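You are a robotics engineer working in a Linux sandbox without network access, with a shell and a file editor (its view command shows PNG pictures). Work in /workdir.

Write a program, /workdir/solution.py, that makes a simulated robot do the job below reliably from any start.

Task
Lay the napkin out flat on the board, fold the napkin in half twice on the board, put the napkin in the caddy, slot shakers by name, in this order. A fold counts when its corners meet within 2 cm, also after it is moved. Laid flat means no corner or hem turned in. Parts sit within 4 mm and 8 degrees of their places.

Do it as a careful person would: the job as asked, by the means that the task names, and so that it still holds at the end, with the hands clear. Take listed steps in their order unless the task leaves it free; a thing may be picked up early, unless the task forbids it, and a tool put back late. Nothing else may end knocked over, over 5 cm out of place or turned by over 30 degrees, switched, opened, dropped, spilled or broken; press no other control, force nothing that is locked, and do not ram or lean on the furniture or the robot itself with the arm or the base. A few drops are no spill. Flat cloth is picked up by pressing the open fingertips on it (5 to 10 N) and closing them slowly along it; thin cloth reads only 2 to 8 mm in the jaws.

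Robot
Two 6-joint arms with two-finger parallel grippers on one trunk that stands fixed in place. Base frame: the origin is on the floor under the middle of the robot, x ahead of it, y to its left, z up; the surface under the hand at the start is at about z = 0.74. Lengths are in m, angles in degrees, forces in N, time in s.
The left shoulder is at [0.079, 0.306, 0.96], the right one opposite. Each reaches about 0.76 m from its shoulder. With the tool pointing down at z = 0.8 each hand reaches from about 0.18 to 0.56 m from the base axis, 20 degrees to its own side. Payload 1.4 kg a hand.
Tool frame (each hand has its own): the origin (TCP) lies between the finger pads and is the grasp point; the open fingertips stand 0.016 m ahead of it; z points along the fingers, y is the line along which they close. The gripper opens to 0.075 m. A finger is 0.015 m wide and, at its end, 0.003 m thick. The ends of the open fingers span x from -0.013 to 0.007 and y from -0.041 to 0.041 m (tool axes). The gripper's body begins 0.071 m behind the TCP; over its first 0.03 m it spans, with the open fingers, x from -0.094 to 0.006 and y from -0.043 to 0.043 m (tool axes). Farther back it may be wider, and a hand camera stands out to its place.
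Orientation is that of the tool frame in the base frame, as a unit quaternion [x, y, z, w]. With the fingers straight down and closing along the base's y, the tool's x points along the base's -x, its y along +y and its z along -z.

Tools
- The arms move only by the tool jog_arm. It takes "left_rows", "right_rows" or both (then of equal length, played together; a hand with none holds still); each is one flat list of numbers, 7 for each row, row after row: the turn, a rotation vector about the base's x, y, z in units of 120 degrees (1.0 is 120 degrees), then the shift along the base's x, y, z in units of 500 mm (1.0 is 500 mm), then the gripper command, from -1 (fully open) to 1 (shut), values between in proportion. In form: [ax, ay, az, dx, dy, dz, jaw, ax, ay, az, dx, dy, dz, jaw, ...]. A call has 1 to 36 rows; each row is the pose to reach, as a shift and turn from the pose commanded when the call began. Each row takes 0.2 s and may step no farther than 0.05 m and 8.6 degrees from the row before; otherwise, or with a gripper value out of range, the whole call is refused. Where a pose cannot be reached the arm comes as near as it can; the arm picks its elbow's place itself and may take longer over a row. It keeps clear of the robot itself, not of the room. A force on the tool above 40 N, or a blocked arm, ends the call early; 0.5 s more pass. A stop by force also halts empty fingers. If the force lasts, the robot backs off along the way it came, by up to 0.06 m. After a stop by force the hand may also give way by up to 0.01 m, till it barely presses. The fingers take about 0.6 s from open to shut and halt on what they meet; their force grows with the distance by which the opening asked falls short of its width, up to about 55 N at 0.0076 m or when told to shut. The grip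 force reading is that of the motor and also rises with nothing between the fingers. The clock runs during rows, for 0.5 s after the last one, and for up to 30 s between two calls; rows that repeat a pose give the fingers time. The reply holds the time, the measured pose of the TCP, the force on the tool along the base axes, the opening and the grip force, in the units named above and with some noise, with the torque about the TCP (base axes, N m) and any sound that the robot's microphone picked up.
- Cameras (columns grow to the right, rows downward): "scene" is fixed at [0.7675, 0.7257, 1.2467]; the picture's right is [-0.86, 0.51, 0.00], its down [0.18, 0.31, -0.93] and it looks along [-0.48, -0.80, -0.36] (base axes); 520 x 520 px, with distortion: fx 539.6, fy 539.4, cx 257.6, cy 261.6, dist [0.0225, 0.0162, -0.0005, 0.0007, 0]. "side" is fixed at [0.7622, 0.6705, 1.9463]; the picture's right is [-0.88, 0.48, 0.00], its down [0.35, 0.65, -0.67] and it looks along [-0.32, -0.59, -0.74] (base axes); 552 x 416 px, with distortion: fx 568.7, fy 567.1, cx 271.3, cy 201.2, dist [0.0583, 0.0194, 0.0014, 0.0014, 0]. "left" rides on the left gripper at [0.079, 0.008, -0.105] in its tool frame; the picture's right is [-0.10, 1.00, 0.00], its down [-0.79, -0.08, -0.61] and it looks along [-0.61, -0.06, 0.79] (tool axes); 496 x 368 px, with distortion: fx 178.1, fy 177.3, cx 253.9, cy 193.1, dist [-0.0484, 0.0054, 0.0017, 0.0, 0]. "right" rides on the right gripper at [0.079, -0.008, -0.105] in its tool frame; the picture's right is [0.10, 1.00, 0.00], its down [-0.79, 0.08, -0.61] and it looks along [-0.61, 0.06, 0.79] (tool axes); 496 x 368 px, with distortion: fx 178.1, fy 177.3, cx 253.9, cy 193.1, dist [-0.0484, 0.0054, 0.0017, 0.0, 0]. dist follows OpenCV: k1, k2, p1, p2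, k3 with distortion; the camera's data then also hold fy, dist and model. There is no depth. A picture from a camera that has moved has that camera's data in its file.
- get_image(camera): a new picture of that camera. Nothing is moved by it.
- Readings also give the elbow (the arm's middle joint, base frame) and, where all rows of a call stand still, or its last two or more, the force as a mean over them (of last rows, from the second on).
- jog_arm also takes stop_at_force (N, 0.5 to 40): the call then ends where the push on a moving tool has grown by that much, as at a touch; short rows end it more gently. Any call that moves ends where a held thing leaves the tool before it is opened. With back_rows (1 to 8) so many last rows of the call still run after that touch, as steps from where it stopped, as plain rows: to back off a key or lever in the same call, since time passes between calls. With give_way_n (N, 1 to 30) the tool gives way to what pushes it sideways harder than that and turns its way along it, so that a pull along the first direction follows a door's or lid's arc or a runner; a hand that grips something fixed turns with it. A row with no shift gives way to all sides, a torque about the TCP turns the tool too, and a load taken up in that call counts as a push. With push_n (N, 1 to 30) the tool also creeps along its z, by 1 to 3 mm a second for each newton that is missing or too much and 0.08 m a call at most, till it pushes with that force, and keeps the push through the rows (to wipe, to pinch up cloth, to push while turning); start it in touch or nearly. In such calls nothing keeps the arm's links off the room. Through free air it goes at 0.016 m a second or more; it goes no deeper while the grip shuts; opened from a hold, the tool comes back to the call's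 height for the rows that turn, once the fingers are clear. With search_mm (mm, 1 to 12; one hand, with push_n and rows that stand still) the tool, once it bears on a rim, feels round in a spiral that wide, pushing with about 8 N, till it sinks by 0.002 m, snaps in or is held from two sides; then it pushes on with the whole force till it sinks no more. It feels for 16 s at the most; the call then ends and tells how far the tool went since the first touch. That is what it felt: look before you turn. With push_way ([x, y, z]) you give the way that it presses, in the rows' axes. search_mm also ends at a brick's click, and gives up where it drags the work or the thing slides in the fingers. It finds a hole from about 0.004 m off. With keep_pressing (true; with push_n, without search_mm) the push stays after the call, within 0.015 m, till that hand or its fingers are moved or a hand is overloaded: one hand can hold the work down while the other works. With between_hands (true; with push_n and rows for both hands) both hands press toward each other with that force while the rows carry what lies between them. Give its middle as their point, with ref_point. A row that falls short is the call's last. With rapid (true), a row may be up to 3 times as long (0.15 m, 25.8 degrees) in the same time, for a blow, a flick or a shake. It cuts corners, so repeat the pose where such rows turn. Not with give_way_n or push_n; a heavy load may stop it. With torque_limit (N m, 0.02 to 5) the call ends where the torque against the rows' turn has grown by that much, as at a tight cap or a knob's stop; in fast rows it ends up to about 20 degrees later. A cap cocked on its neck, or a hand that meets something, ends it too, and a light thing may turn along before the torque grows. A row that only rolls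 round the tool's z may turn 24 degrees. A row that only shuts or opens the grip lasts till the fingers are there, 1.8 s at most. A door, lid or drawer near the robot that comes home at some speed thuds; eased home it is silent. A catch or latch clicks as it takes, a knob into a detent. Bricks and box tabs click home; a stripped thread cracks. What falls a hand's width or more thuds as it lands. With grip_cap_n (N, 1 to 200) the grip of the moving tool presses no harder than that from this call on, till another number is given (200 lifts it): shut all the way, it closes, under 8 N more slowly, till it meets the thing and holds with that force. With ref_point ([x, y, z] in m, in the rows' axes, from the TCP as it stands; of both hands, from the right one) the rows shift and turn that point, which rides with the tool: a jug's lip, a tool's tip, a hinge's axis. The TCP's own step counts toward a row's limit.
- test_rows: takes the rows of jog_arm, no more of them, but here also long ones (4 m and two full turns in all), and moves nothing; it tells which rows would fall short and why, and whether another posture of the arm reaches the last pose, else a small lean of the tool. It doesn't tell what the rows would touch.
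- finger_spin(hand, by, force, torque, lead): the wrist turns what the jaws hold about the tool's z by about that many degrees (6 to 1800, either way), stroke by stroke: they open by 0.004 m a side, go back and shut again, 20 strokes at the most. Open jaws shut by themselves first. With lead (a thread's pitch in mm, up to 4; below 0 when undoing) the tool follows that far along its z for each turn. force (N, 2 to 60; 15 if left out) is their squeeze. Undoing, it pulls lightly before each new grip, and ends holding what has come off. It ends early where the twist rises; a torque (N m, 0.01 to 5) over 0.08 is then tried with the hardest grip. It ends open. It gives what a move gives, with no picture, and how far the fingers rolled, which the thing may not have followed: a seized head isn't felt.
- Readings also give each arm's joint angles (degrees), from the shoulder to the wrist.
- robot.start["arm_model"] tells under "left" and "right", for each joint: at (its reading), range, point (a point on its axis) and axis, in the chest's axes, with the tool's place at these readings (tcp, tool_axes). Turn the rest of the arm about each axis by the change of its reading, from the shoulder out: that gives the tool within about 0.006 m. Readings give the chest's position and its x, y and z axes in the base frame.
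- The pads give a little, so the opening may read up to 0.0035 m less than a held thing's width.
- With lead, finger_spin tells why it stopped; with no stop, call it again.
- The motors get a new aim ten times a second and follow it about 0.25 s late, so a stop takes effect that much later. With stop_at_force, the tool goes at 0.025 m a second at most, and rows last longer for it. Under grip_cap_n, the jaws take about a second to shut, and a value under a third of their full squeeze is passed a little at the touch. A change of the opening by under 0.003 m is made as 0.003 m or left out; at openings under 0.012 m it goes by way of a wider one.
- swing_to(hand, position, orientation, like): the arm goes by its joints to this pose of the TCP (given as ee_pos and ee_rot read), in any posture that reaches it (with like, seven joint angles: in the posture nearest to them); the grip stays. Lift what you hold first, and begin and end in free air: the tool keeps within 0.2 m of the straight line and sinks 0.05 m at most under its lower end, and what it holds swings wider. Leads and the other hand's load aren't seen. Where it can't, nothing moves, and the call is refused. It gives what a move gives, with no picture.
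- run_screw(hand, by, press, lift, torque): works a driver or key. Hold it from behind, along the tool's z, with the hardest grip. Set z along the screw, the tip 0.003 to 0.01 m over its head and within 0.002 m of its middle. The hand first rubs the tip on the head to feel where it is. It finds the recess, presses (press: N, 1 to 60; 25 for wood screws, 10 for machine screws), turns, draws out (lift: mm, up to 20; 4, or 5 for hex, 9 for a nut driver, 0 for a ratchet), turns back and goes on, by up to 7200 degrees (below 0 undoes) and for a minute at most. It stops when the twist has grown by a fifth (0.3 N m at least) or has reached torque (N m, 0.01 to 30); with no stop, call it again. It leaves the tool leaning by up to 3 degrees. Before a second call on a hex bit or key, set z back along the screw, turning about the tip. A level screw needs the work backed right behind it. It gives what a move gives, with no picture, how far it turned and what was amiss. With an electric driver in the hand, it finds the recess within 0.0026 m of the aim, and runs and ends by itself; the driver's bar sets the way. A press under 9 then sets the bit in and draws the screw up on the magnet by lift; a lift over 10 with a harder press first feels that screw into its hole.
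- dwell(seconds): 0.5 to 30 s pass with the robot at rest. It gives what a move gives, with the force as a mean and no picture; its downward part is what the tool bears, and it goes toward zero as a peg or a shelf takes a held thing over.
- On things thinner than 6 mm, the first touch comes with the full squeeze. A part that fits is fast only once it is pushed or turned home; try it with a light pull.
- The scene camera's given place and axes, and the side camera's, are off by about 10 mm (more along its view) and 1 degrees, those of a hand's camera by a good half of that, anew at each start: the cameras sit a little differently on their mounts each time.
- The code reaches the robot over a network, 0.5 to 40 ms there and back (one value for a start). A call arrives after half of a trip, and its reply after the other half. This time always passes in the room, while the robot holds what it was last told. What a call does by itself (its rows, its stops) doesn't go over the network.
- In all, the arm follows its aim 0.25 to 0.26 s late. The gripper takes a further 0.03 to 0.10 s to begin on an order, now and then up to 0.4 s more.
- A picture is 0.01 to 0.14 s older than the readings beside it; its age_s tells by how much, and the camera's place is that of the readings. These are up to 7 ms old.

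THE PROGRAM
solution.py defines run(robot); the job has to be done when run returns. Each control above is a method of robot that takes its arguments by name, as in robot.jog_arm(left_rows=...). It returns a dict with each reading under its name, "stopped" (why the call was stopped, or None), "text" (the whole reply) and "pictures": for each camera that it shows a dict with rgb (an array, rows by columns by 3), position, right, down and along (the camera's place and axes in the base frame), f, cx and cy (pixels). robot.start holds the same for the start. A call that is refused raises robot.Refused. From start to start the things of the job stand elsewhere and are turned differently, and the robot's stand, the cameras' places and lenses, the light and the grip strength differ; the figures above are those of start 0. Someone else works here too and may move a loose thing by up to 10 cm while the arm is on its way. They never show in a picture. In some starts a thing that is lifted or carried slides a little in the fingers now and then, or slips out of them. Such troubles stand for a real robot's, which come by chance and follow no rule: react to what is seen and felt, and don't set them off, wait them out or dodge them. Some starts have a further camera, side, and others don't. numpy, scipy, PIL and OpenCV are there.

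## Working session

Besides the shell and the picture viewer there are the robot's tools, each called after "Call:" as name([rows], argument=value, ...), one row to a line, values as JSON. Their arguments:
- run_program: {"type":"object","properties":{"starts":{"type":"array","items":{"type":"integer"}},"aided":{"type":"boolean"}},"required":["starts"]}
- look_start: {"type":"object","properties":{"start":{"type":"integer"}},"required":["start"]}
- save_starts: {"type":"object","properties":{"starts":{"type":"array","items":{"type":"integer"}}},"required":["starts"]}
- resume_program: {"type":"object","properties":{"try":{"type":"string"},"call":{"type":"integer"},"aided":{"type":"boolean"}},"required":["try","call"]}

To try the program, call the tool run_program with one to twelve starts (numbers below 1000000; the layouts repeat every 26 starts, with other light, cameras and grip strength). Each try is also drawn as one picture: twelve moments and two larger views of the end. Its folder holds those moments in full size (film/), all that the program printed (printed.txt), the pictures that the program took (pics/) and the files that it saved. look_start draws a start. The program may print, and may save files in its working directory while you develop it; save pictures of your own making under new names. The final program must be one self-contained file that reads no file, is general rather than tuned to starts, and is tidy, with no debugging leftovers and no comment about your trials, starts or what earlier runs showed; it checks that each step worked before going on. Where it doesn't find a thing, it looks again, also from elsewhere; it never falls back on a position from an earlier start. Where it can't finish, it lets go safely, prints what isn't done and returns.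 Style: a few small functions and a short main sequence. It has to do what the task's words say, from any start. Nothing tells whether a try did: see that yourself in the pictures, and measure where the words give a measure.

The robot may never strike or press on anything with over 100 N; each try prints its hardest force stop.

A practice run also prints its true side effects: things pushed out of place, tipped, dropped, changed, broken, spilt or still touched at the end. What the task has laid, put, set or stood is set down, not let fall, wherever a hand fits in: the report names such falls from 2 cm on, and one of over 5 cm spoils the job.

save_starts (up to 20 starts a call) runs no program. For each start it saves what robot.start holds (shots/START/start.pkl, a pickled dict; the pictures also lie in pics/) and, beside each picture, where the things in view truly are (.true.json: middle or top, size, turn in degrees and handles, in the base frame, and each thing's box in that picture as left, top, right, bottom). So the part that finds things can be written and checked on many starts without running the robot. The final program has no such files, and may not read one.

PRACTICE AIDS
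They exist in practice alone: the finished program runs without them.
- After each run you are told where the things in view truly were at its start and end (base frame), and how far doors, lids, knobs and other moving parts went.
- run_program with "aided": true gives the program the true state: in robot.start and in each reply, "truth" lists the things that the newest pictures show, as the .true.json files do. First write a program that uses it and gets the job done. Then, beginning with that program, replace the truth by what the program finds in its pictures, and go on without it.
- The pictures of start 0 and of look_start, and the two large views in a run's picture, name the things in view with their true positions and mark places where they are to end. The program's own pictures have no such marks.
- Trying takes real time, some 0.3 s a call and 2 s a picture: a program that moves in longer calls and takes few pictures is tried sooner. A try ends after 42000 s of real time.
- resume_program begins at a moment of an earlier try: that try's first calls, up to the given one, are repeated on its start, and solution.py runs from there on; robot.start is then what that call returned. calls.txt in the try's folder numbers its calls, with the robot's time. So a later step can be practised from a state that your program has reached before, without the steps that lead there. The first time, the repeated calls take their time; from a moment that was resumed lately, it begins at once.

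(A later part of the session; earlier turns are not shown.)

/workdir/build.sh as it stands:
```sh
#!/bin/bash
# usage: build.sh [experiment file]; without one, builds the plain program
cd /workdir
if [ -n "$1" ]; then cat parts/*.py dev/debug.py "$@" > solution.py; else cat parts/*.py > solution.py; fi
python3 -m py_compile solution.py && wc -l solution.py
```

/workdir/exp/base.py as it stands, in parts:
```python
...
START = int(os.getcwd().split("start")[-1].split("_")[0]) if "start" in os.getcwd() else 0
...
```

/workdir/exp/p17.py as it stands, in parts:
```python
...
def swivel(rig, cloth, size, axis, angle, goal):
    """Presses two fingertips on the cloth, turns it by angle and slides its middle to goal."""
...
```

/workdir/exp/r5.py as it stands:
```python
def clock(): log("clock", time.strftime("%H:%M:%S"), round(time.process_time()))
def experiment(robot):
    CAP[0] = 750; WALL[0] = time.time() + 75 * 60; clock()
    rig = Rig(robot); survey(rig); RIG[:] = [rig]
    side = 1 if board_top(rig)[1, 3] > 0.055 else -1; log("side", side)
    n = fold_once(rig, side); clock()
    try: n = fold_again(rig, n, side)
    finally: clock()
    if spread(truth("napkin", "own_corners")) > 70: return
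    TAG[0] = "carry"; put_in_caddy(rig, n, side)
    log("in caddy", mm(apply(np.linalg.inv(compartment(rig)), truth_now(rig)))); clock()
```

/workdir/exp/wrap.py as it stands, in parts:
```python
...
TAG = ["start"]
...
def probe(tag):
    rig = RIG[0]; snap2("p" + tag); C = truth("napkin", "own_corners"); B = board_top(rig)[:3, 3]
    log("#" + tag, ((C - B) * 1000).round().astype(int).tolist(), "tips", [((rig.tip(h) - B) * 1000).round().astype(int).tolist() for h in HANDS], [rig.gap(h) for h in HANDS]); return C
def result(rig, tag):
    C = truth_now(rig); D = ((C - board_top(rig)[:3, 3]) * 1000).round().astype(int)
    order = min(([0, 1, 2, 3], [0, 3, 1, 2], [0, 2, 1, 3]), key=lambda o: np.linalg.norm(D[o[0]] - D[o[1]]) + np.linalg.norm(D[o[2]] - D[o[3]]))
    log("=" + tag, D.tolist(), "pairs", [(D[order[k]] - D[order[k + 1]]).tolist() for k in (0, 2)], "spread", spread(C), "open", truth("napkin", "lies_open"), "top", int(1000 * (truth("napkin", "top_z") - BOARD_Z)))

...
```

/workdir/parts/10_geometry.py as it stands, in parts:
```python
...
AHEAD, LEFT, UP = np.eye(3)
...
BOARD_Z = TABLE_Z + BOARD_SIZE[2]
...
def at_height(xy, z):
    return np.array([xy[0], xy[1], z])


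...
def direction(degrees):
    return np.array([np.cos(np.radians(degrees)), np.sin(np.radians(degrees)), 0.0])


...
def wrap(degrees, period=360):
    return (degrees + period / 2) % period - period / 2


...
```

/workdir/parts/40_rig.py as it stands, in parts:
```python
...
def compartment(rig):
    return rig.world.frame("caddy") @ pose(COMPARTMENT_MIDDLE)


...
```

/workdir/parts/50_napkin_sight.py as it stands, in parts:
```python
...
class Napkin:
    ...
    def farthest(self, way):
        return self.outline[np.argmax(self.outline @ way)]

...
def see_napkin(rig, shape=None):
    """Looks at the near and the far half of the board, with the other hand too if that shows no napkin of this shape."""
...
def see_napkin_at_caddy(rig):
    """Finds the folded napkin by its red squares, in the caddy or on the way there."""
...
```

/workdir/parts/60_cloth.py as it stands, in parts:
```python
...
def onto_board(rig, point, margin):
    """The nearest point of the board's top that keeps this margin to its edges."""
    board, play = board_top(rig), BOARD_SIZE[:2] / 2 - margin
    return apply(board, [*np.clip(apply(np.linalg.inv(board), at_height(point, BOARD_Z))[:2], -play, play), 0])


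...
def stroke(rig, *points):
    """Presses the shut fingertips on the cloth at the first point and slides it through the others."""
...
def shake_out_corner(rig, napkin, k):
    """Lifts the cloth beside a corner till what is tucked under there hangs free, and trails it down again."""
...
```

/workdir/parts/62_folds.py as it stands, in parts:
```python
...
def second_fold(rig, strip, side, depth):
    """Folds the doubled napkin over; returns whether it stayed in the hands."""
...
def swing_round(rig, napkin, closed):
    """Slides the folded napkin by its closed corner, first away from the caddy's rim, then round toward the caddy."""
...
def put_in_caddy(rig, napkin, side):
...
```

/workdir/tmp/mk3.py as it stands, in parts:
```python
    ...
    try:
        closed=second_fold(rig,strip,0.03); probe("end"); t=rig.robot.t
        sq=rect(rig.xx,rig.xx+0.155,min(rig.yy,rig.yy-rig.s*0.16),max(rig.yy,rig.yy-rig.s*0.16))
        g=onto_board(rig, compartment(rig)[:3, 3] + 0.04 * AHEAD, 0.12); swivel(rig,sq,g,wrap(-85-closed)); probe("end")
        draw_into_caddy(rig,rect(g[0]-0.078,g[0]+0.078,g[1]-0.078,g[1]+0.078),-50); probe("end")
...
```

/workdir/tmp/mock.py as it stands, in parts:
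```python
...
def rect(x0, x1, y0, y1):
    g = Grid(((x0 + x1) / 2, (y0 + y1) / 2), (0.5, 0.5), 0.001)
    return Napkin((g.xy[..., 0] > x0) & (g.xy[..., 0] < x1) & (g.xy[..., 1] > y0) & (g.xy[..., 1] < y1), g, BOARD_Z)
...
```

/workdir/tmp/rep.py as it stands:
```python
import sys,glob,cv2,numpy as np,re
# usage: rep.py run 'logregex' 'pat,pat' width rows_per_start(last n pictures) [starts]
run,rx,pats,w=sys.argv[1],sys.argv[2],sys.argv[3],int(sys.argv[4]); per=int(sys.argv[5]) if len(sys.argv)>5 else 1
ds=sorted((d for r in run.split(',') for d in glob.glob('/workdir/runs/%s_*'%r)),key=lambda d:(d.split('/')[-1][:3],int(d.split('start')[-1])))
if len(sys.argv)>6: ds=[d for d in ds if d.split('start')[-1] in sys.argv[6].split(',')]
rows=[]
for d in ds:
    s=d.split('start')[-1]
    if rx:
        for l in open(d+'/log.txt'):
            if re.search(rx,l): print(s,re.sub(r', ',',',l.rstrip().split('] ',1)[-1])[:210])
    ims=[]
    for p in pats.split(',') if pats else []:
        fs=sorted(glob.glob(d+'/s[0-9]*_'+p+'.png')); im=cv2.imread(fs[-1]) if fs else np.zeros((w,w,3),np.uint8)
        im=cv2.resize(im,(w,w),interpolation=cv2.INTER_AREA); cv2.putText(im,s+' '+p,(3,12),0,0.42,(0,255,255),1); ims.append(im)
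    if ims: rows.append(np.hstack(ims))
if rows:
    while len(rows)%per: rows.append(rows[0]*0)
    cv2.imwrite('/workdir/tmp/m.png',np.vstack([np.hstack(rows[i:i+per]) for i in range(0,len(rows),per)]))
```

```bash
cd /workdir; python3 - <<'EOF'
s=open('/workdir/tmp/mk3.py').read()
s=s.replace('closed=second_fold(rig,strip,0.03); probe("end")','side=1 if B[1]>0.055 else -1; assert second_fold(rig,strip,side,0.03); closed=-45*side; probe("end")')
s=s.replace('g=onto_board(rig, compartment(rig)[:3, 3] + 0.04 * AHEAD, 0.12); swivel(rig,sq,g,wrap(-85-closed)); probe("end")','g=onto_board(rig, compartment(rig)[:3, 3] + 0.04 * AHEAD, 0.12); side<0 and swing_round(rig,sq,closed); probe("sw"); full=rect(B[0]-0.16,B[0]+0.16,B[1]-0.16,B[1]+0.16); [(shake_out_corner(rig,full,k),probe("sh")) for k in (1,3)]')
open('/workdir/tmp/mk3.py','w').write(s)
EOF
python3 tmp/mk3.py 2>&1 | cut -c1-260
```

```text
0 [ 0.41  -0.222] 43s 67s heldA[l0 r3] heldE[l21 r32] [-50,80,0] top2[l18 r32] mid[l27 r32] low[l33 r32] freeE[l36 r32] downA[l36 r45] opened[l36 r45] end[l36 r45] sw[l0 r0] sh[l0 r0] sh[l0 r0] heldC[l0 r2] carried[l0 r2] end[l0 r2]
1 [ 0.502 -0.015] 42s 69s heldA[l0 r15] heldE[l7 r32] [0,0,0] top2[l18 r32] mid[l21 r32] low[l24 r32] freeE[l30 r32] downA[l30 r45] opened[l30 r45] end[l30 r45] sw[l0 r18] sh[l3 r0] sh[l0 r24] heldC[l0 r12] carried[l0 r12] end[l0 r12]
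2 [0.515 0.082] 44s 54s heldA[l9 r0] heldE[l32 r12] [0,-10,0] top2[l32 r24] mid[l32 r30] low[l32 r33] freeE[l32 r39] downA[l45 r39] opened[l45 r39] end[l45 r39] sw[l45 r39] sh[l0 r0] sh[l0 r33] heldC[l0 r18] carried[l0 r18] end[l0 r18]
3 [ 0.463 -0.058] 43s 69s heldA[l0 r7] heldE[l4 r32] [0,0,0] top2[l18 r32] mid[l21 r32] low[l27 r32] freeE[l30 r32] downA[l30 r45] opened[l30 r45] end[l30 r45] sw[l0 r6] sh[l3 r0] sh[l0 r15] heldC[l0 r2] carried[l0 r2] end[l0 r2]
4 [ 0.344 -0.21 ] 43s 68s heldA[l0 r3] heldE[l21 r32] [-50,70,0] top2[l18 r32] mid[l27 r32] low[l33 r32] freeE[l36 r32] downA[l36 r45] opened[l36 r45] end[l36 r45] sw[l0 r0] sh[l0 r0] sh[l0 r0] heldC[l0 r2] carried[l0 r2] end[l0 r2]
5 [0.359 0.344] 46s 54s heldA[l3 r0] heldE[l32 r39] [-50,-120,0] top2[l32 r30] mid[l32 r39] low[l32 r48] freeE[l32 r54] downA[l45 r54] opened[l45 r54] end[l45 r54] sw[l45 r54] sh[l0 r0] sh[l0 r0] heldC[l2 r0] carried[l2 r0] end[l2 r0]
6 [ 0.514 -0.116] 43s 67s heldA[l0 r3] heldE[l15 r32] [-20,40,0] top2[l24 r32] mid[l27 r32] low[l33 r32] freeE[l36 r32] downA[l36 r45] opened[l36 r45] end[l36 r45] sw[l0 r6] sh[l0 r3] sh[l0 r24] heldC[l0 r9] carried[l0 r9] end[l0 r9]
7 [ 0.409 -0.005] 42s 68s heldA[l0 r15] heldE[l3 r32] [0,0,0] top2[l12 r32] mid[l15 r32] low[l18 r32] freeE[l21 r32] downA[l21 r45] opened[l21 r45] end[l21 r45] sw[l0 r12] sh[l0 r0] sh[l0 r6] heldC[l0 r2] carried[l0 r2] end[l0 r2]
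9 [0.441 0.137] 44s 55s heldA[l3 r0] heldE[l32 r9] [-10,-20,0] top2[l32 r21] mid[l32 r27] low[l32 r33] freeE[l32 r36] downA[l45 r36] opened[l45 r36] end[l45 r36] sw[l45 r36] sh[l0 r0] sh[l21 r0] heldC[l0 r15] carried[l0 r15] end[l0 r15]
10 [ 0.408 -0.11 ] 42s 70s heldA[l0 r3] heldE[l9 r32] [0,10,0] top2[l21 r32] mid[l27 r32] low[l33 r32] freeE[l39 r32] downA[l39 r45] opened[l39 r45] end[l39 r45] sw[l0 r3] sh[l0 r0] sh[l0 r0] heldC[l0 r2] carried[l0 r2] end[l0 r2]
11 [ 0.504 -0.099] 43s 70s heldA[l0 r4] heldE[l12 r32] [-10,20,0] top2[l24 r32] mid[l27 r32] low[l33 r32] freeE[l39 r32] downA[l39 r45] opened[l39 r45] end[l39 r45] sw[l0 r6] sh[l15 r0] sh[l0 r21] heldC[l0 r9] carried[l0 r9] end[l0 r9]
12 [ 0.509 -0.205] 43s 67s heldA[l0 r3] heldE[l24 r32] [-20,120,0] top2[l24 r32] mid[l27 r32] low[l33 r32] freeE[l39 r32] downA[l39 r45] opened[l39 r45] end[l39 r45] sw[l0 r6] sh[l0 r0] sh[l0 r21] heldC[l0 r9] carried[l0 r9] end[l0 r15]
13 [ 0.44 -0.26] 44s 67s heldA[l0 r3] heldE[l27 r32] [-50,120,0] top2[l18 r32] mid[l27 r32] low[l33 r32] freeE[l36 r32] downA[l36 r45] opened[l36 r45] end[l36 r45] sw[l0 r0] sh[l0 r0] sh[l0 r9] heldC[l0 r2] carried[l0 r5] end[l0 r14]
14 [0.402 0.197] 45s 55s heldA[l3 r0] heldE[l32 r18] [-40,-50,0] top2[l32 r21] mid[l32 r27] low[l32 r33] freeE[l32 r39] downA[l45 r39] opened[l45 r39] end[l45 r39] sw[l45 r39] sh[l0 r0] sh[l9 r0] heldC[l0 r15] carried[l0 r15] end[l0 r15]
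19 [0.459 0.045] 42s 68s heldA[l0 r24] heldE[l3 r32] [0,0,0] top2[l6 r32] mid[l9 r32] low[l12 r32] freeE[l15 r32] downA[l15 r45] opened[l15 r45] end[l15 r45] sw[l0 r21] sh[l0 r0] sh[l0 r21] heldC[l0 r6] carried[l0 r6] end[l0 r6]
21 [ 0.357 -0.068] 43s 70s heldA[l0 r4] heldE[l4 r32] [0,0,0] top2[l18 r32] mid[l24 r32] low[l27 r32] freeE[l33 r32] downA[l33 r45] opened[l33 r45] end[l33 r45] sw[l0 r6] sh[l0 r0] sh[l0 r0] heldC[l0 r2] carried[l0 r2] end[l0 r2]
22 [ 0.457 -0.111] 43s 70s heldA[l0 r3] heldE[l9 r32] [0,10,0] top2[l21 r32] mid[l27 r32] low[l33 r32] freeE[l39 r32] downA[l39 r45] opened[l39 r45] end[l39 r45] sw[l0 r0] sh[l9 r0] sh[l0 r12] heldC[l0 r2] carried[l0 r2] end[l0 r2]
23 [ 0.346 -0.262] 45s 67s heldA[l0 r3] heldE[l27 r32] [-50,120,0] top2[l18 r32] mid[l27 r32] low[l33 r32] freeE[l36 r32] downA[l36 r45] opened[l36 r45] end[l36 r45] sw[l0 r0] sh[l0 r0] sh[l0 r0] heldC[l0 r2] carried[l0 r2] end[l0 r2]
```

```bash
cd /workdir; python3 - <<'EOF'
s=open('/workdir/exp/r5.py').read()
s=s.replace('''    TAG[0] = "carry"; put_in_caddy(rig, n, side)
''','''    if START % 2: pat(rig, n, n.yaw - 45 * side + 180, BOARD_Z); result(rig, "patted"); TAG[0] = "patted"; n = see_napkin(rig)
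    TAG[0] = "carry"; put_in_caddy(rig, n, side)
    if START % 2 == 0:
        n = see_napkin_at_caddy(rig); pat(rig, n, 90 + wrap(n.yaw + 45 - 90, 90), BOARD_Z - 0.008); result(rig, "patted2")
''')
s=s.replace('def experiment','''def pat(rig, n, heading, z):
    p = at_height(n.farthest(direction(heading)) - 0.024 * direction(heading), z); stroke(rig, p, p + 0.003 * direction(heading))
def experiment''')
open('/workdir/exp/r5.py','w').write(s)
EOF
./build.sh exp/base.py exp/wrap.py exp/r5.py; python3 -c "print([3224+k for k in (0,1,2,3,4,6,7,10,11,14,19,22)])"
```

```text
2072 solution.py
[3224, 3225, 3226, 3227, 3228, 3230, 3231, 3234, 3235, 3238, 3243, 3246]
```

Call:
run_program(starts=[3224,3225,3226,3227,3228,3230,3231,3233,3235,3238,3243,3247], aided=true)

```text
start 3224: the program ran to its end; ended at 356 s after 282 calls; force stops 0; side effects: none; picture: runs/120_start3224/film.png
truly, at the start (base frame, m): napkin middle [0.439, -0.191, 0.775], its own corners [[0.583, -0.25, 0.775], [0.532, -0.058, 0.763], [0.321, -0.192, 0.763], [0.35, -0.325, 0.763]], 45% lying open; board top [0.41, -0.222, 0.762], turned -89.0 degrees; caddy top [0.353, -0.57, 0.746], turned -90.0 degrees; cheese shaker middle [0.553, 0.094, 0.778], turned 83.0 degrees; chili shaker middle [0.3, 0.094, 0.788], turned 155.0 degrees; basil shaker middle [0.451, 0.136, 0.788], turned 156.0 degrees; garlic shaker middle [0.352, 0.026, 0.788], turned -140.0 degrees; fennel shaker middle [0.382, 0.163, 0.788], turned 89.0 degrees; board middle [0.41, -0.222, 0.751], turned -89.0 degrees; shaker stand middle [0.356, 0.102, 0.753], turned -83.0 degrees; caddy middle [0.389, -0.57, 0.755], turned -90.0 degrees
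truly, at the end (base frame, m): napkin middle [0.355, -0.552, 0.747], its own corners [[0.275, -0.424, 0.745], [0.281, -0.598, 0.755], [0.272, -0.62, 0.766], [0.284, -0.436, 0.742]], 30% lying open; board top [0.41, -0.222, 0.762], turned -89.0 degrees; caddy top [0.492, -0.739, 0.746], turned -66.0 degrees; cheese shaker middle [0.553, 0.094, 0.778], turned 83.0 degrees; chili shaker middle [0.3, 0.094, 0.788], turned 155.0 degrees; basil shaker middle [0.451, 0.136, 0.788], turned 156.0 degrees; garlic shaker middle [0.368, -0.011, 0.776], turned -165.0 degrees; fennel shaker middle [0.382, 0.163, 0.788], turned 89.0 degrees; caddy middle [0.525, -0.724, 0.755], turned -66.0 degrees; board middle [0.41, -0.222, 0.751], turned -89.0 degrees

start 3225: the program ran to its end; ended at 750 s after 502 calls; force stops 0; side effects: folding board is still touched; napkin is still touched; picture: runs/120_start3225/film.png
truly, at the start (base frame, m): napkin middle [0.496, -0.012, 0.775], its own corners [[0.64, -0.062, 0.776], [0.584, 0.123, 0.763], [0.383, -0.027, 0.764], [0.418, -0.154, 0.763]], 43% lying open; board top [0.502, -0.015, 0.762], turned -91.0 degrees; caddy top [0.453, -0.37, 0.746], turned -90.0 degrees; cheese shaker middle [0.559, 0.274, 0.788], turned -91.0 degrees; chili shaker middle [0.401, 0.349, 0.788], turned -55.0 degrees; basil shaker middle [0.656, 0.322, 0.778], turned 171.0 degrees; garlic shaker middle [0.388, 0.241, 0.788], turned -71.0 degrees; fennel shaker middle [0.476, 0.354, 0.788], turned 112.0 degrees; board middle [0.502, -0.015, 0.751], turned -91.0 degrees; shaker stand middle [0.47, 0.316, 0.753], turned -91.0 degrees; caddy middle [0.489, -0.37, 0.755], turned -90.0 degrees
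truly, at the end (base frame, m): napkin middle [0.451, -0.026, 0.766], its own corners [[0.368, -0.186, 0.763], [0.384, 0.133, 0.763], [0.394, 0.109, 0.763], [0.371, -0.174, 0.764]], 47% lying open; board top [0.502, -0.015, 0.762], turned -91.0 degrees; caddy top [0.453, -0.37, 0.746], turned -90.0 degrees; cheese shaker middle [0.559, 0.274, 0.788], turned -91.0 degrees; chili shaker middle [0.401, 0.349, 0.788], turned -55.0 degrees; basil shaker middle [0.656, 0.322, 0.778], turned 171.0 degrees; garlic shaker middle [0.397, 0.238, 0.788], turned -69.0 degrees; fennel shaker middle [0.476, 0.354, 0.788], turned 112.0 degrees; board middle [0.502, -0.015, 0.751], turned -91.0 degrees; shaker stand middle [0.47, 0.316, 0.753], turned -91.0 degrees

start 3226: the program ran to its end; ended at 271 s after 206 calls; force stops 0; side effects: none; picture: runs/120_start3226/film.png
truly, at the start (base frame, m): napkin middle [0.481, 0.127, 0.775], its own corners [[0.637, 0.094, 0.763], [0.554, 0.27, 0.763], [0.365, 0.101, 0.765], [0.424, -0.023, 0.763]], 45% lying open; board top [0.515, 0.082, 0.762], turned -90.0 degrees; caddy top [0.453, -0.27, 0.746], turned -90.0 degrees; cheese shaker middle [0.625, 0.341, 0.788], turned 95.0 degrees; chili shaker middle [0.319, 0.401, 0.778], turned -155.0 degrees; basil shaker middle [0.598, 0.429, 0.788], turned 10.0 degrees; garlic shaker middle [0.419, 0.372, 0.788], turned -5.0 degrees; fennel shaker middle [0.486, 0.45, 0.788], turned 114.0 degrees; board middle [0.515, 0.082, 0.751], turned -90.0 degrees; caddy middle [0.489, -0.27, 0.755], turned -90.0 degrees; shaker stand middle [0.518, 0.405, 0.753], turned -88.0 degrees
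truly, at the end (base frame, m): napkin middle [0.435, -0.271, 0.75], its own corners [[0.436, -0.174, 0.749], [0.451, -0.166, 0.749], [0.455, -0.172, 0.75], [0.429, -0.175, 0.756]], 27% lying open; board top [0.515, 0.082, 0.762], turned -90.0 degrees; caddy top [0.453, -0.27, 0.746], turned -90.0 degrees; cheese shaker middle [0.625, 0.341, 0.788], turned 95.0 degrees; chili shaker middle [0.319, 0.401, 0.778], turned -155.0 degrees; basil shaker middle [0.598, 0.429, 0.788], turned 10.0 degrees; garlic shaker middle [0.419, 0.372, 0.788], turned -5.0 degrees; fennel shaker middle [0.486, 0.45, 0.788], turned 114.0 degrees; caddy middle [0.489, -0.27, 0.755], turned -90.0 degrees; board middle [0.515, 0.082, 0.751], turned -90.0 degrees; shaker stand middle [0.518, 0.405, 0.753], turned -88.0 degrees

start 3227: the program ran to its end; ended at 289 s after 222 calls; force stops 0; side effects: none; picture: runs/120_start3227/film.png
truly, at the start (base frame, m): napkin middle [0.457, -0.03, 0.777], its own corners [[0.617, -0.031, 0.776], [0.494, 0.124, 0.763], [0.33, -0.081, 0.767], [0.425, -0.174, 0.763]], 41% lying open; board top [0.463, -0.058, 0.762], turned -92.0 degrees; caddy top [0.403, -0.42, 0.746], turned -90.0 degrees; cheese shaker middle [0.551, 0.263, 0.788], turned -9.0 degrees; chili shaker middle [0.356, 0.306, 0.788], turned -79.0 degrees; basil shaker middle [0.509, 0.315, 0.788], turned 32.0 degrees; garlic shaker middle [0.33, 0.196, 0.788], turned 52.0 degrees; fennel shaker middle [0.422, 0.328, 0.788], turned -25.0 degrees; board middle [0.463, -0.058, 0.751], turned -92.0 degrees; shaker stand middle [0.432, 0.282, 0.753], turned -79.0 degrees
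truly, at the end (base frame, m): napkin middle [0.422, -0.422, 0.754], its own corners [[0.411, -0.314, 0.747], [0.424, -0.329, 0.752], [0.428, -0.314, 0.751], [0.406, -0.321, 0.748]], 24% lying open; board top [0.463, -0.058, 0.762], turned -92.0 degrees; caddy top [0.402, -0.42, 0.746], turned -90.0 degrees; cheese shaker middle [0.551, 0.263, 0.788], turned -9.0 degrees; chili shaker middle [0.356, 0.306, 0.788], turned -79.0 degrees; basil shaker middle [0.509, 0.315, 0.788], turned 32.0 degrees; garlic shaker middle [0.33, 0.196, 0.788], turned 53.0 degrees; fennel shaker middle [0.422, 0.328, 0.788], turned -25.0 degrees; caddy middle [0.439, -0.42, 0.755], turned -90.0 degrees; shaker stand middle [0.432, 0.282, 0.753], turned -79.0 degrees; board middle [0.463, -0.058, 0.751], turned -92.0 degrees

start 3228: the program ran to its end; ended at 610 s after 481 calls; force stops 1, the hardest at 40 N; side effects: napkin is still touched; picture: runs/120_start3228/film.png
truly, at the start (base frame, m): napkin middle [0.365, -0.224, 0.775], its own corners [[0.517, -0.252, 0.773], [0.435, -0.076, 0.763], [0.254, -0.25, 0.763], [0.312, -0.376, 0.763]], 46% lying open; board top [0.344, -0.21, 0.762], turned -91.0 degrees; caddy top [0.303, -0.57, 0.746], turned -90.0 degrees; cheese shaker middle [0.442, 0.068, 0.788], turned 44.0 degrees; chili shaker middle [0.285, 0.179, 0.788], turned 83.0 degrees; basil shaker middle [0.425, 0.147, 0.788], turned -63.0 degrees; garlic shaker middle [0.279, 0.035, 0.788], turned -126.0 degrees; fennel shaker middle [0.365, 0.092, 0.788], turned -17.0 degrees; board middle [0.344, -0.21, 0.751], turned -91.0 degrees; shaker stand middle [0.334, 0.11, 0.753], turned -90.0 degrees; caddy middle [0.339, -0.57, 0.755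], turned -90.0 degrees
truly, at the end (base frame, m): napkin middle [0.414, -0.195, 0.767], its own corners [[0.341, -0.359, 0.763], [0.369, -0.1, 0.771], [0.405, -0.078, 0.787], [0.347, -0.343, 0.777]], 43% lying open; caddy top [0.303, -0.57, 0.746], turned -90.0 degrees; cheese shaker middle [0.442, 0.068, 0.788], turned 44.0 degrees; chili shaker middle [0.285, 0.179, 0.788], turned 83.0 degrees; basil shaker middle [0.425, 0.147, 0.788], turned -63.0 degrees; garlic shaker middle [0.279, 0.035, 0.788], turned -126.0 degrees; fennel shaker middle [0.365, 0.092, 0.788], turned -17.0 degrees; board middle [0.344, -0.21, 0.751], turned -91.0 degrees; shaker stand middle [0.334, 0.11, 0.753], turned -90.0 degrees

start 3230: the program ran to its end; ended at 274 s after 205 calls; force stops 0; side effects: none; picture: runs/120_start3230/film.png
truly, at the start (base frame, m): napkin middle [0.531, -0.107, 0.776], its own corners [[0.679, -0.158, 0.776], [0.619, 0.028, 0.763], [0.41, -0.118, 0.763], [0.447, -0.243, 0.763]], 44% lying open; board top [0.514, -0.116, 0.762], turned -89.0 degrees; caddy top [0.453, -0.47, 0.746], turned -90.0 degrees; cheese shaker middle [0.52, 0.219, 0.788], turned 86.0 degrees; chili shaker middle [0.365, 0.276, 0.788], turned -92.0 degrees; basil shaker middle [0.622, 0.268, 0.778], turned 176.0 degrees; garlic shaker middle [0.371, 0.168, 0.788], turned 78.0 degrees; fennel shaker middle [0.433, 0.244, 0.788], turned -12.0 degrees; board middle [0.514, -0.116, 0.751], turned -89.0 degrees; shaker stand middle [0.459, 0.234, 0.753], turned -92.0 degrees; caddy middle [0.489, -0.47, 0.755], turned -90.0 degrees
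truly, at the end (base frame, m): napkin middle [0.471, -0.484, 0.751], its own corners [[0.44, -0.383, 0.747], [0.464, -0.402, 0.774], [0.466, -0.373, 0.772], [0.433, -0.393, 0.748]], 25% lying open; board top [0.514, -0.116, 0.762], turned -89.0 degrees; caddy top [0.453, -0.47, 0.746], turned -90.0 degrees; cheese shaker middle [0.52, 0.219, 0.788], turned 86.0 degrees; chili shaker middle [0.365, 0.276, 0.788], turned -92.0 degrees; basil shaker middle [0.622, 0.268, 0.778], turned 176.0 degrees; garlic shaker middle [0.371, 0.168, 0.788], turned 78.0 degrees; fennel shaker middle [0.433, 0.244, 0.788], turned -12.0 degrees; caddy middle [0.489, -0.47, 0.755], turned -90.0 degrees; board middle [0.514, -0.116, 0.751], turned -89.0 degrees; shaker stand middle [0.459, 0.234, 0.753], turned -92.0 degrees

start 3231: the program ran to its end; ended at 279 s after 221 calls; force stops 0; side effects: none; picture: runs/120_start3231/film.png
truly, at the start (base frame, m): napkin middle [0.411, 0.031, 0.775], its own corners [[0.547, -0.047, 0.777], [0.526, 0.146, 0.763], [0.293, 0.042, 0.763], [0.308, -0.086, 0.763]], 43% lying open; board top [0.409, -0.005, 0.762], turned -90.0 degrees; caddy top [0.353, -0.37, 0.746], turned -90.0 degrees; cheese shaker middle [0.482, 0.283, 0.788], turned 172.0 degrees; chili shaker middle [0.281, 0.364, 0.788], turned -1.0 degrees; basil shaker middle [0.501, 0.37, 0.788], turned 93.0 degrees; garlic shaker middle [0.351, 0.264, 0.788], turned 51.0 degrees; fennel shaker middle [0.422, 0.32, 0.788], turned 15.0 degrees; board middle [0.409, -0.005, 0.751], turned -90.0 degrees; shaker stand middle [0.411, 0.341, 0.753], turned -86.0 degrees; caddy middle [0.389, -0.37, 0.755], turned -90.0 degrees
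truly, at the end (base frame, m): napkin middle [0.354, -0.363, 0.75], its own corners [[0.383, -0.257, 0.747], [0.389, -0.277, 0.754], [0.395, -0.264, 0.76], [0.389, -0.257, 0.751]], 27% lying open; board top [0.409, -0.005, 0.762], turned -90.0 degrees; caddy top [0.353, -0.369, 0.746], turned -90.0 degrees; cheese shaker middle [0.482, 0.283, 0.788], turned 172.0 degrees; chili shaker middle [0.281, 0.364, 0.788], turned -1.0 degrees; basil shaker middle [0.501, 0.37, 0.788], turned 93.0 degrees; garlic shaker middle [0.351, 0.264, 0.788], turned 51.0 degrees; fennel shaker middle [0.422, 0.32, 0.788], turned 15.0 degrees; caddy middle [0.389, -0.369, 0.755], turned -90.0 degrees; shaker stand middle [0.411, 0.341, 0.753], turned -86.0 degrees; board middle [0.409, -0.005, 0.751], turned -90.0 degrees

start 3233: the program ran to its end; ended at 361 s after 272 calls; force stops 0; side effects: none; picture: runs/120_start3233/film.png
truly, at the start (base frame, m): napkin middle [0.436, 0.175, 0.776], its own corners [[0.572, 0.097, 0.774], [0.563, 0.211, 0.793], [0.315, 0.196, 0.763], [0.329, 0.057, 0.763]], 40% lying open; board top [0.441, 0.137, 0.762], turned -90.0 degrees; caddy top [0.403, -0.22, 0.746], turned -90.0 degrees; cheese shaker middle [0.463, 0.389, 0.788], turned -164.0 degrees; chili shaker middle [0.337, 0.529, 0.788], turned 32.0 degrees; basil shaker middle [0.505, 0.514, 0.788], turned -115.0 degrees; garlic shaker middle [0.31, 0.392, 0.788], turned -165.0 degrees; fennel shaker middle [0.425, 0.504, 0.788], turned -175.0 degrees; board middle [0.441, 0.137, 0.751], turned -90.0 degrees; shaker stand middle [0.405, 0.459, 0.753], turned -91.0 degrees; caddy middle [0.439, -0.22, 0.755], turned -90.0 degrees
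truly, at the end (base frame, m): napkin middle [0.395, -0.234, 0.75], its own corners [[0.367, -0.126, 0.754], [0.386, -0.133, 0.747], [0.385, -0.14, 0.748], [0.383, -0.131, 0.756]], 27% lying open; board top [0.441, 0.137, 0.762], turned -90.0 degrees; caddy top [0.403, -0.22, 0.746], turned -90.0 degrees; cheese shaker middle [0.463, 0.389, 0.788], turned -164.0 degrees; chili shaker middle [0.337, 0.529, 0.788], turned 32.0 degrees; basil shaker middle [0.505, 0.514, 0.788], turned -115.0 degrees; garlic shaker middle [0.31, 0.392, 0.788], turned -165.0 degrees; fennel shaker middle [0.425, 0.504, 0.788], turned -175.0 degrees; caddy middle [0.439, -0.22, 0.755], turned -90.0 degrees; shaker stand middle [0.405, 0.459, 0.753], turned -91.0 degrees; board middle [0.441, 0.137, 0.751], turned -90.0 degrees

start 3235: the program ran to its end; ended at 750 s after 515 calls; force stops 0; side effects: napkin is still touched; picture: runs/120_start3235/film.png
truly, at the start (base frame, m): napkin middle [0.53, -0.154, 0.775], its own corners [[0.679, -0.209, 0.777], [0.632, -0.024, 0.763], [0.412, -0.16, 0.763], [0.441, -0.286, 0.763]], 44% lying open; board top [0.504, -0.099, 0.762], turned -93.0 degrees; caddy top [0.453, -0.47, 0.746], turned -90.0 degrees; cheese shaker middle [0.649, 0.159, 0.778], turned -107.0 degrees; chili shaker middle [0.396, 0.263, 0.788], turned -92.0 degrees; basil shaker middle [0.622, 0.279, 0.778], turned 14.0 degrees; garlic shaker middle [0.418, 0.155, 0.788], turned 117.0 degrees; fennel shaker middle [0.547, 0.232, 0.788], turned -118.0 degrees; board middle [0.504, -0.099, 0.751], turned -93.0 degrees; shaker stand middle [0.462, 0.216, 0.753], turned -88.0 degrees; caddy middle [0.489, -0.47, 0.755], turned -90.0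 degrees
truly, at the end (base frame, m): napkin middle [0.429, -0.122, 0.766], its own corners [[0.337, -0.279, 0.763], [0.363, 0.04, 0.763], [0.394, 0.019, 0.786], [0.351, -0.271, 0.789]], 49% lying open; board top [0.504, -0.099, 0.762], turned -93.0 degrees; caddy top [0.453, -0.47, 0.746], turned -90.0 degrees; cheese shaker middle [0.649, 0.159, 0.778], turned -107.0 degrees; chili shaker middle [0.396, 0.263, 0.788], turned -92.0 degrees; basil shaker middle [0.622, 0.279, 0.778], turned 14.0 degrees; garlic shaker middle [0.418, 0.155, 0.788], turned 117.0 degrees; fennel shaker middle [0.547, 0.232, 0.788], turned -118.0 degrees; board middle [0.504, -0.099, 0.751], turned -93.0 degrees; shaker stand middle [0.462, 0.216, 0.753], turned -88.0 degrees; caddy middle [0.489, -0.47, 0.755], turned -90.0 degrees

start 3238: the program ran to its end; ended at 751 s after 558 calls; force stops 0; side effects: none; picture: runs/120_start3238/film.png
truly, at the start (base frame, m): napkin middle [0.396, 0.222, 0.775], its own corners [[0.543, 0.163, 0.776], [0.493, 0.351, 0.763], [0.271, 0.222, 0.763], [0.297, 0.1, 0.763]], 44% lying open; board top [0.402, 0.197, 0.762], turned -89.0 degrees; caddy top [0.353, -0.17, 0.746], turned -90.0 degrees; cheese shaker middle [0.458, 0.459, 0.788], turned -66.0 degrees; chili shaker middle [0.266, 0.518, 0.788], turned 17.0 degrees; basil shaker middle [0.473, 0.543, 0.788], turned -91.0 degrees; garlic shaker middle [0.326, 0.467, 0.788], turned -91.0 degrees; fennel shaker middle [0.407, 0.574, 0.788], turned -41.0 degrees; caddy middle [0.389, -0.17, 0.755], turned -90.0 degrees; board middle [0.402, 0.197, 0.751], turned -89.0 degrees; shaker stand middle [0.397, 0.505, 0.753], turned -91.0 degrees
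truly, at the end (base frame, m): napkin middle [0.408, 0.144, 0.764], its own corners [[0.262, -0.03, 0.744], [0.575, 0.018, 0.763], [0.523, 0.329, 0.763], [0.336, 0.205, 0.763]], 82% lying open; board top [0.402, 0.197, 0.762], turned -89.0 degrees; caddy top [0.353, -0.17, 0.746], turned -90.0 degrees; cheese shaker middle [0.458, 0.459, 0.788], turned -66.0 degrees; chili shaker middle [0.266, 0.518, 0.788], turned 17.0 degrees; basil shaker middle [0.473, 0.543, 0.788], turned -91.0 degrees; garlic shaker middle [0.326, 0.467, 0.788], turned -91.0 degrees; fennel shaker middle [0.407, 0.574, 0.788], turned -41.0 degrees; board middle [0.402, 0.197, 0.751], turned -89.0 degrees; caddy middle [0.389, -0.17, 0.755], turned -90.0 degrees

start 3243: the program ran to its end; ended at 350 s after 268 calls; force stops 0; side effects: none; picture: runs/120_start3243/film.png
truly, at the start (base frame, m): napkin middle [0.456, 0.025, 0.775], its own corners [[0.607, 0.0, 0.776], [0.532, 0.173, 0.763], [0.348, -0.003, 0.763], [0.396, -0.126, 0.763]], 46% lying open; board top [0.459, 0.045, 0.762], turned -90.0 degrees; caddy top [0.403, -0.32, 0.746], turned -90.0 degrees; cheese shaker middle [0.514, 0.318, 0.788], turned 32.0 degrees; chili shaker middle [0.306, 0.413, 0.788], turned -118.0 degrees; basil shaker middle [0.612, 0.428, 0.778], turned -118.0 degrees; garlic shaker middle [0.324, 0.344, 0.788], turned -110.0 degrees; fennel shaker middle [0.406, 0.372, 0.788], turned 66.0 degrees; board middle [0.459, 0.045, 0.751], turned -90.0 degrees; shaker stand middle [0.423, 0.379, 0.753], turned -82.0 degrees; caddy middle [0.439, -0.32, 0.755], turned -90.0 degrees
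truly, at the end (base frame, m): napkin middle [0.405, -0.336, 0.751], its own corners [[0.368, -0.24, 0.747], [0.364, -0.253, 0.766], [0.385, -0.232, 0.752], [0.37, -0.247, 0.748]], 27% lying open; board top [0.459, 0.045, 0.762], turned -90.0 degrees; caddy top [0.403, -0.32, 0.746], turned -90.0 degrees; cheese shaker middle [0.514, 0.318, 0.788], turned 32.0 degrees; chili shaker middle [0.306, 0.413, 0.788], turned -118.0 degrees; basil shaker middle [0.612, 0.428, 0.778], turned -118.0 degrees; garlic shaker middle [0.324, 0.344, 0.788], turned -110.0 degrees; fennel shaker middle [0.406, 0.372, 0.788], turned 66.0 degrees; caddy middle [0.439, -0.32, 0.755], turned -90.0 degrees; shaker stand middle [0.423, 0.379, 0.753], turned -82.0 degrees; board middle [0.459, 0.045, 0.751], turned -90.0 degrees

start 3247: the program ran to its end; ended at 392 s after 311 calls; force stops 0; side effects: none; picture: runs/120_start3247/film.png
truly, at the start (base frame, m): napkin middle [0.338, -0.255, 0.775], its own corners [[0.468, -0.34, 0.776], [0.452, -0.145, 0.763], [0.223, -0.241, 0.763], [0.226, -0.37, 0.763]], 43% lying open; board top [0.346, -0.262, 0.762], turned -90.0 degrees; caddy top [0.303, -0.62, 0.746], turned -90.0 degrees; cheese shaker middle [0.412, 0.017, 0.788], turned 111.0 degrees; chili shaker middle [0.247, 0.064, 0.788], turned -58.0 degrees; basil shaker middle [0.423, 0.079, 0.788], turned -49.0 degrees; garlic shaker middle [0.302, 0.03, 0.788], turned -96.0 degrees; fennel shaker middle [0.365, 0.115, 0.788], turned 113.0 degrees; shaker stand middle [0.376, 0.062, 0.753], turned -96.0 degrees; board middle [0.346, -0.262, 0.751], turned -90.0 degrees; caddy middle [0.339, -0.62, 0.755], turned -90.0 degrees
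truly, at the end (base frame, m): napkin middle [0.323, -0.642, 0.752], its own corners [[0.275, -0.568, 0.748], [0.218, -0.644, 0.749], [0.218, -0.635, 0.75], [0.225, -0.651, 0.747]], 25% lying open; board top [0.346, -0.262, 0.762], turned -90.0 degrees; caddy top [0.303, -0.62, 0.746], turned -90.0 degrees; cheese shaker middle [0.412, 0.017, 0.788], turned 111.0 degrees; chili shaker middle [0.247, 0.064, 0.788], turned -58.0 degrees; basil shaker middle [0.423, 0.079, 0.788], turned -49.0 degrees; garlic shaker middle [0.302, 0.03, 0.788], turned -96.0 degrees; fennel shaker middle [0.365, 0.115, 0.788], turned 113.0 degrees; caddy middle [0.339, -0.62, 0.755], turned -90.0 degrees; board middle [0.346, -0.262, 0.751], turned -90.0 degrees
```

```bash
cd /workdir; python3 tmp/rep.py 120 '^\[.*\] (=|peek|TROUBLE|STOPPED|closed|clock|side)|Error|Unfinished' '' 100 | grep -v "clock" | sed 's/\[\[.*\]\] pairs/pairs/' | cut -c1-150
```

```text
3224 side -1
3224 =strip pairs [[-3,-18,-1],[-20,2,-1]] spread 319 open 0.5 top 15
3224 peek True True -17 [[-2,-4,1],[7,5,-1]] 0.0018
3224 =square pairs [[-5,-12,-1],[-5,4,0]] spread 37 open 0.24 top 26
3224 =swivelled pairs [[-9,-9,-6],[0,6,0]] spread 40 open 0.24 top 29
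3224 closed -89 truly -8
3224 =caddy pairs [[-10,5,10],[11,22,-11]] spread 187 open 0.29 top 24
3224 =caddy pairs [[-9,12,3],[10,21,-11]] spread 197 open 0.3 top 24
3224 =caddy pairs [[-8,13,3],[10,22,-11]] spread 197 open 0.3 top 24
3224 =caddy pairs [[-9,12,3],[10,21,-11]] spread 197 open 0.3 top 24
3224     raise Unfinished("the napkin is not in the caddy")
3224 <run_path>.Unfinished: the napkin is not in the caddy
3225 side -1
3225 =strip pairs [[-3,-12,-1],[-10,25,-1]] spread 319 open 0.47 top 24
3225 or time.time() > WALL[0]: raise TimeoutError("cap")
3225 TimeoutError: cap
3225 or time.time() > WALL[0]: raise TimeoutError("cap")
3225 TimeoutError: cap
3226 side 1
3226 =strip pairs [[-6,-10,-1],[-6,1,-6]] spread 314 open 0.51 top 15
3226 peek True True -10 [[0,-2,-5],[-8,6,-5]] 0.0019
3226 =square pairs [[15,7,-4],[-7,0,-3]] spread 26 open 0.28 top 23
3226 =caddy pairs [[7,1,-6],[-3,6,-1]] spread 25 open 0.27 top 20
3226 =patted2 pairs [[7,1,-7],[-4,6,-1]] spread 26 open 0.27 top 20
3227 side -1
3227 =strip pairs [[-10,-5,-1],[10,14,-1]] spread 318 open 0.5 top 14
3227 peek True True -19 [[0,0,-1],[-12,-9,14]] 0.002
3227 STOPPED stopped in row 2 (left hand): the arm was blocked (hand on the other arm); the commanded pose is now the measured one
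3227 =square pairs [[-8,0,-1],[24,-1,1]] spread 24 open 0.26 top 38
3227 =patted pairs [[-8,1,-1],[22,-2,3]] spread 24 open 0.26 top 38
3227 =swivelled pairs [[-1,8,-1],[3,-22,2]] spread 24 open 0.25 top 39
3227 closed -48 truly -51
3227 =caddy pairs [[5,7,-1],[-4,-15,1]] spread 23 open 0.24 top 16
3228 side -1
3228 =strip pairs [[-7,-13,-12],[-68,20,-1]] spread 319 open 0.5 top 17
3228 peek True False -21 [[0,-1,1],[31,18,-40]] 0.0019
3228 STOPPED stopped in row 2 (left hand): the force on the tool passed its limit at 40 N (the readings are from after the stop); the commanded pose i
3228 =again pairs [[-8,-14,-14],[-68,13,2]] spread 290 open 0.48 top 21
3228 peek False True -1 [[-17,-4,10],[30,12,-12]] 0.0022
3228 =again pairs [[-8,-14,-14],[-68,12,-4]] spread 298 open 0.49 top 22
3228 peek True False -24 [[-3,-4,-4],[30,28,-34]] 0.0022
3228 =again pairs [[-7,-15,-14],[-61,-5,-1]] spread 294 open 0.48 top 20
3228 peek True True -13 [[-20,-4,-3],[21,18,-5]] 0.0029
3228 or time.time() > WALL[0]: raise TimeoutError("cap")
3228 TimeoutError: cap
3228 or time.time() > WALL[0]: raise TimeoutError("cap")
3228 TimeoutError: cap
3230 side -1
3230 =strip pairs [[-13,-4,-1],[9,15,-3]] spread 317 open 0.51 top 15
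3230 peek True True -26 [[-1,0,2],[-5,-5,23]] 0.002
3230 =square pairs [[-13,5,-1],[32,-1,6]] spread 42 open 0.26 top 28
3230 =swivelled pairs [[10,10,-1],[-13,-28,6]] spread 42 open 0.26 top 27
3230 closed -94 truly -89
3230 =caddy pairs [[7,10,-1],[-6,-29,6]] spread 45 open 0.25 top 16
3230 =patted2 pairs [[8,10,-1],[-3,-29,2]] spread 45 open 0.25 top 12
3231 side -1
3231 =strip pairs [[-12,-15,-24],[-5,15,-1]] spread 317 open 0.49 top 25
3231 peek True True -12 [[1,0,-1],[-5,-7,-3]] 0.0018
3231 =square pairs [[4,-2,-5],[9,5,-11]] spread 24 open 0.27 top 23
3231 =patted pairs [[4,-2,-4],[11,9,-5]] spread 19 open 0.27 top 23
3231 =swivelled pairs [[-4,-2,-3],[-2,-14,-5]] spread 19 open 0.27 top 23
3231 closed -79 truly -78
3231 =caddy pairs [[-6,0,-4],[-6,-13,-6]] spread 22 open 0.27 top 8
3233 side 1
3233 =strip pairs [[0,-14,-1],[-8,6,-1]] spread 315 open 0.51 top 15
3233 peek True True -16 [[-1,2,-2],[-9,10,-4]] 0.0019
3233 =square pairs [[-1,-5,-5],[-5,5,-1]] spread 20 open 0.27 top 26
3233 =patted pairs [[-8,-8,-3],[-5,5,-1]] spread 27 open 0.28 top 26
3233 =swivelled pairs [[-14,3,-3],[1,7,-1]] spread 31 open 0.27 top 19
3233 closed -73 truly -72
3233 =caddy pairs [[-16,5,-2],[1,7,-1]] spread 23 open 0.27 top 11
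3235 side -1
3235 or time.time() > WALL[0]: raise TimeoutError("cap")
3235 TimeoutError: cap
3235 or time.time() > WALL[0]: raise TimeoutError("cap")
3235 TimeoutError: cap
3238 side 1
3238 or time.time() > WALL[0]: raise TimeoutError("cap")
3238 TimeoutError: cap
3243 side -1
3243 =strip pairs [[-12,-5,-1],[-1,15,-11]] spread 318 open 0.49 top 16
3243 peek True True -25 [[-9,9,-6],[5,4,10]] 0.0021
3243 =square pairs [[-7,-1,-1],[29,-2,14]] spread 32 open 0.27 top 26
3243 =patted pairs [[8,-17,-2],[7,3,18]] spread 31 open 0.27 top 26
3243 =swivelled pairs [[-19,-4,-2],[-1,-6,18]] spread 31 open 0.27 top 20
3243 closed -82 truly -79
3243 =caddy pairs [[-17,-8,-5],[-6,-6,18]] spread 32 open 0.27 top 12
3247 side -1
3247 =strip pairs [[21,-5,-1],[-10,13,-1]] spread 322 open 0.46 top 28
3247 peek True True -19 [[1,3,8],[-5,-4,10]] 0.002
3247 =square pairs [[-7,1,-1],[6,-1,1]] spread 14 open 0.25 top 24
3247 =patted pairs [[-8,1,0],[5,-2,0]] spread 15 open 0.25 top 24
3247 =swivelled pairs [[-5,8,0],[2,-5,0]] spread 15 open 0.25 top 19
3247 closed -76 truly 17
3247 =caddy pairs [[56,67,-2],[-7,7,2]] spread 96 open 0.25 top 21
```

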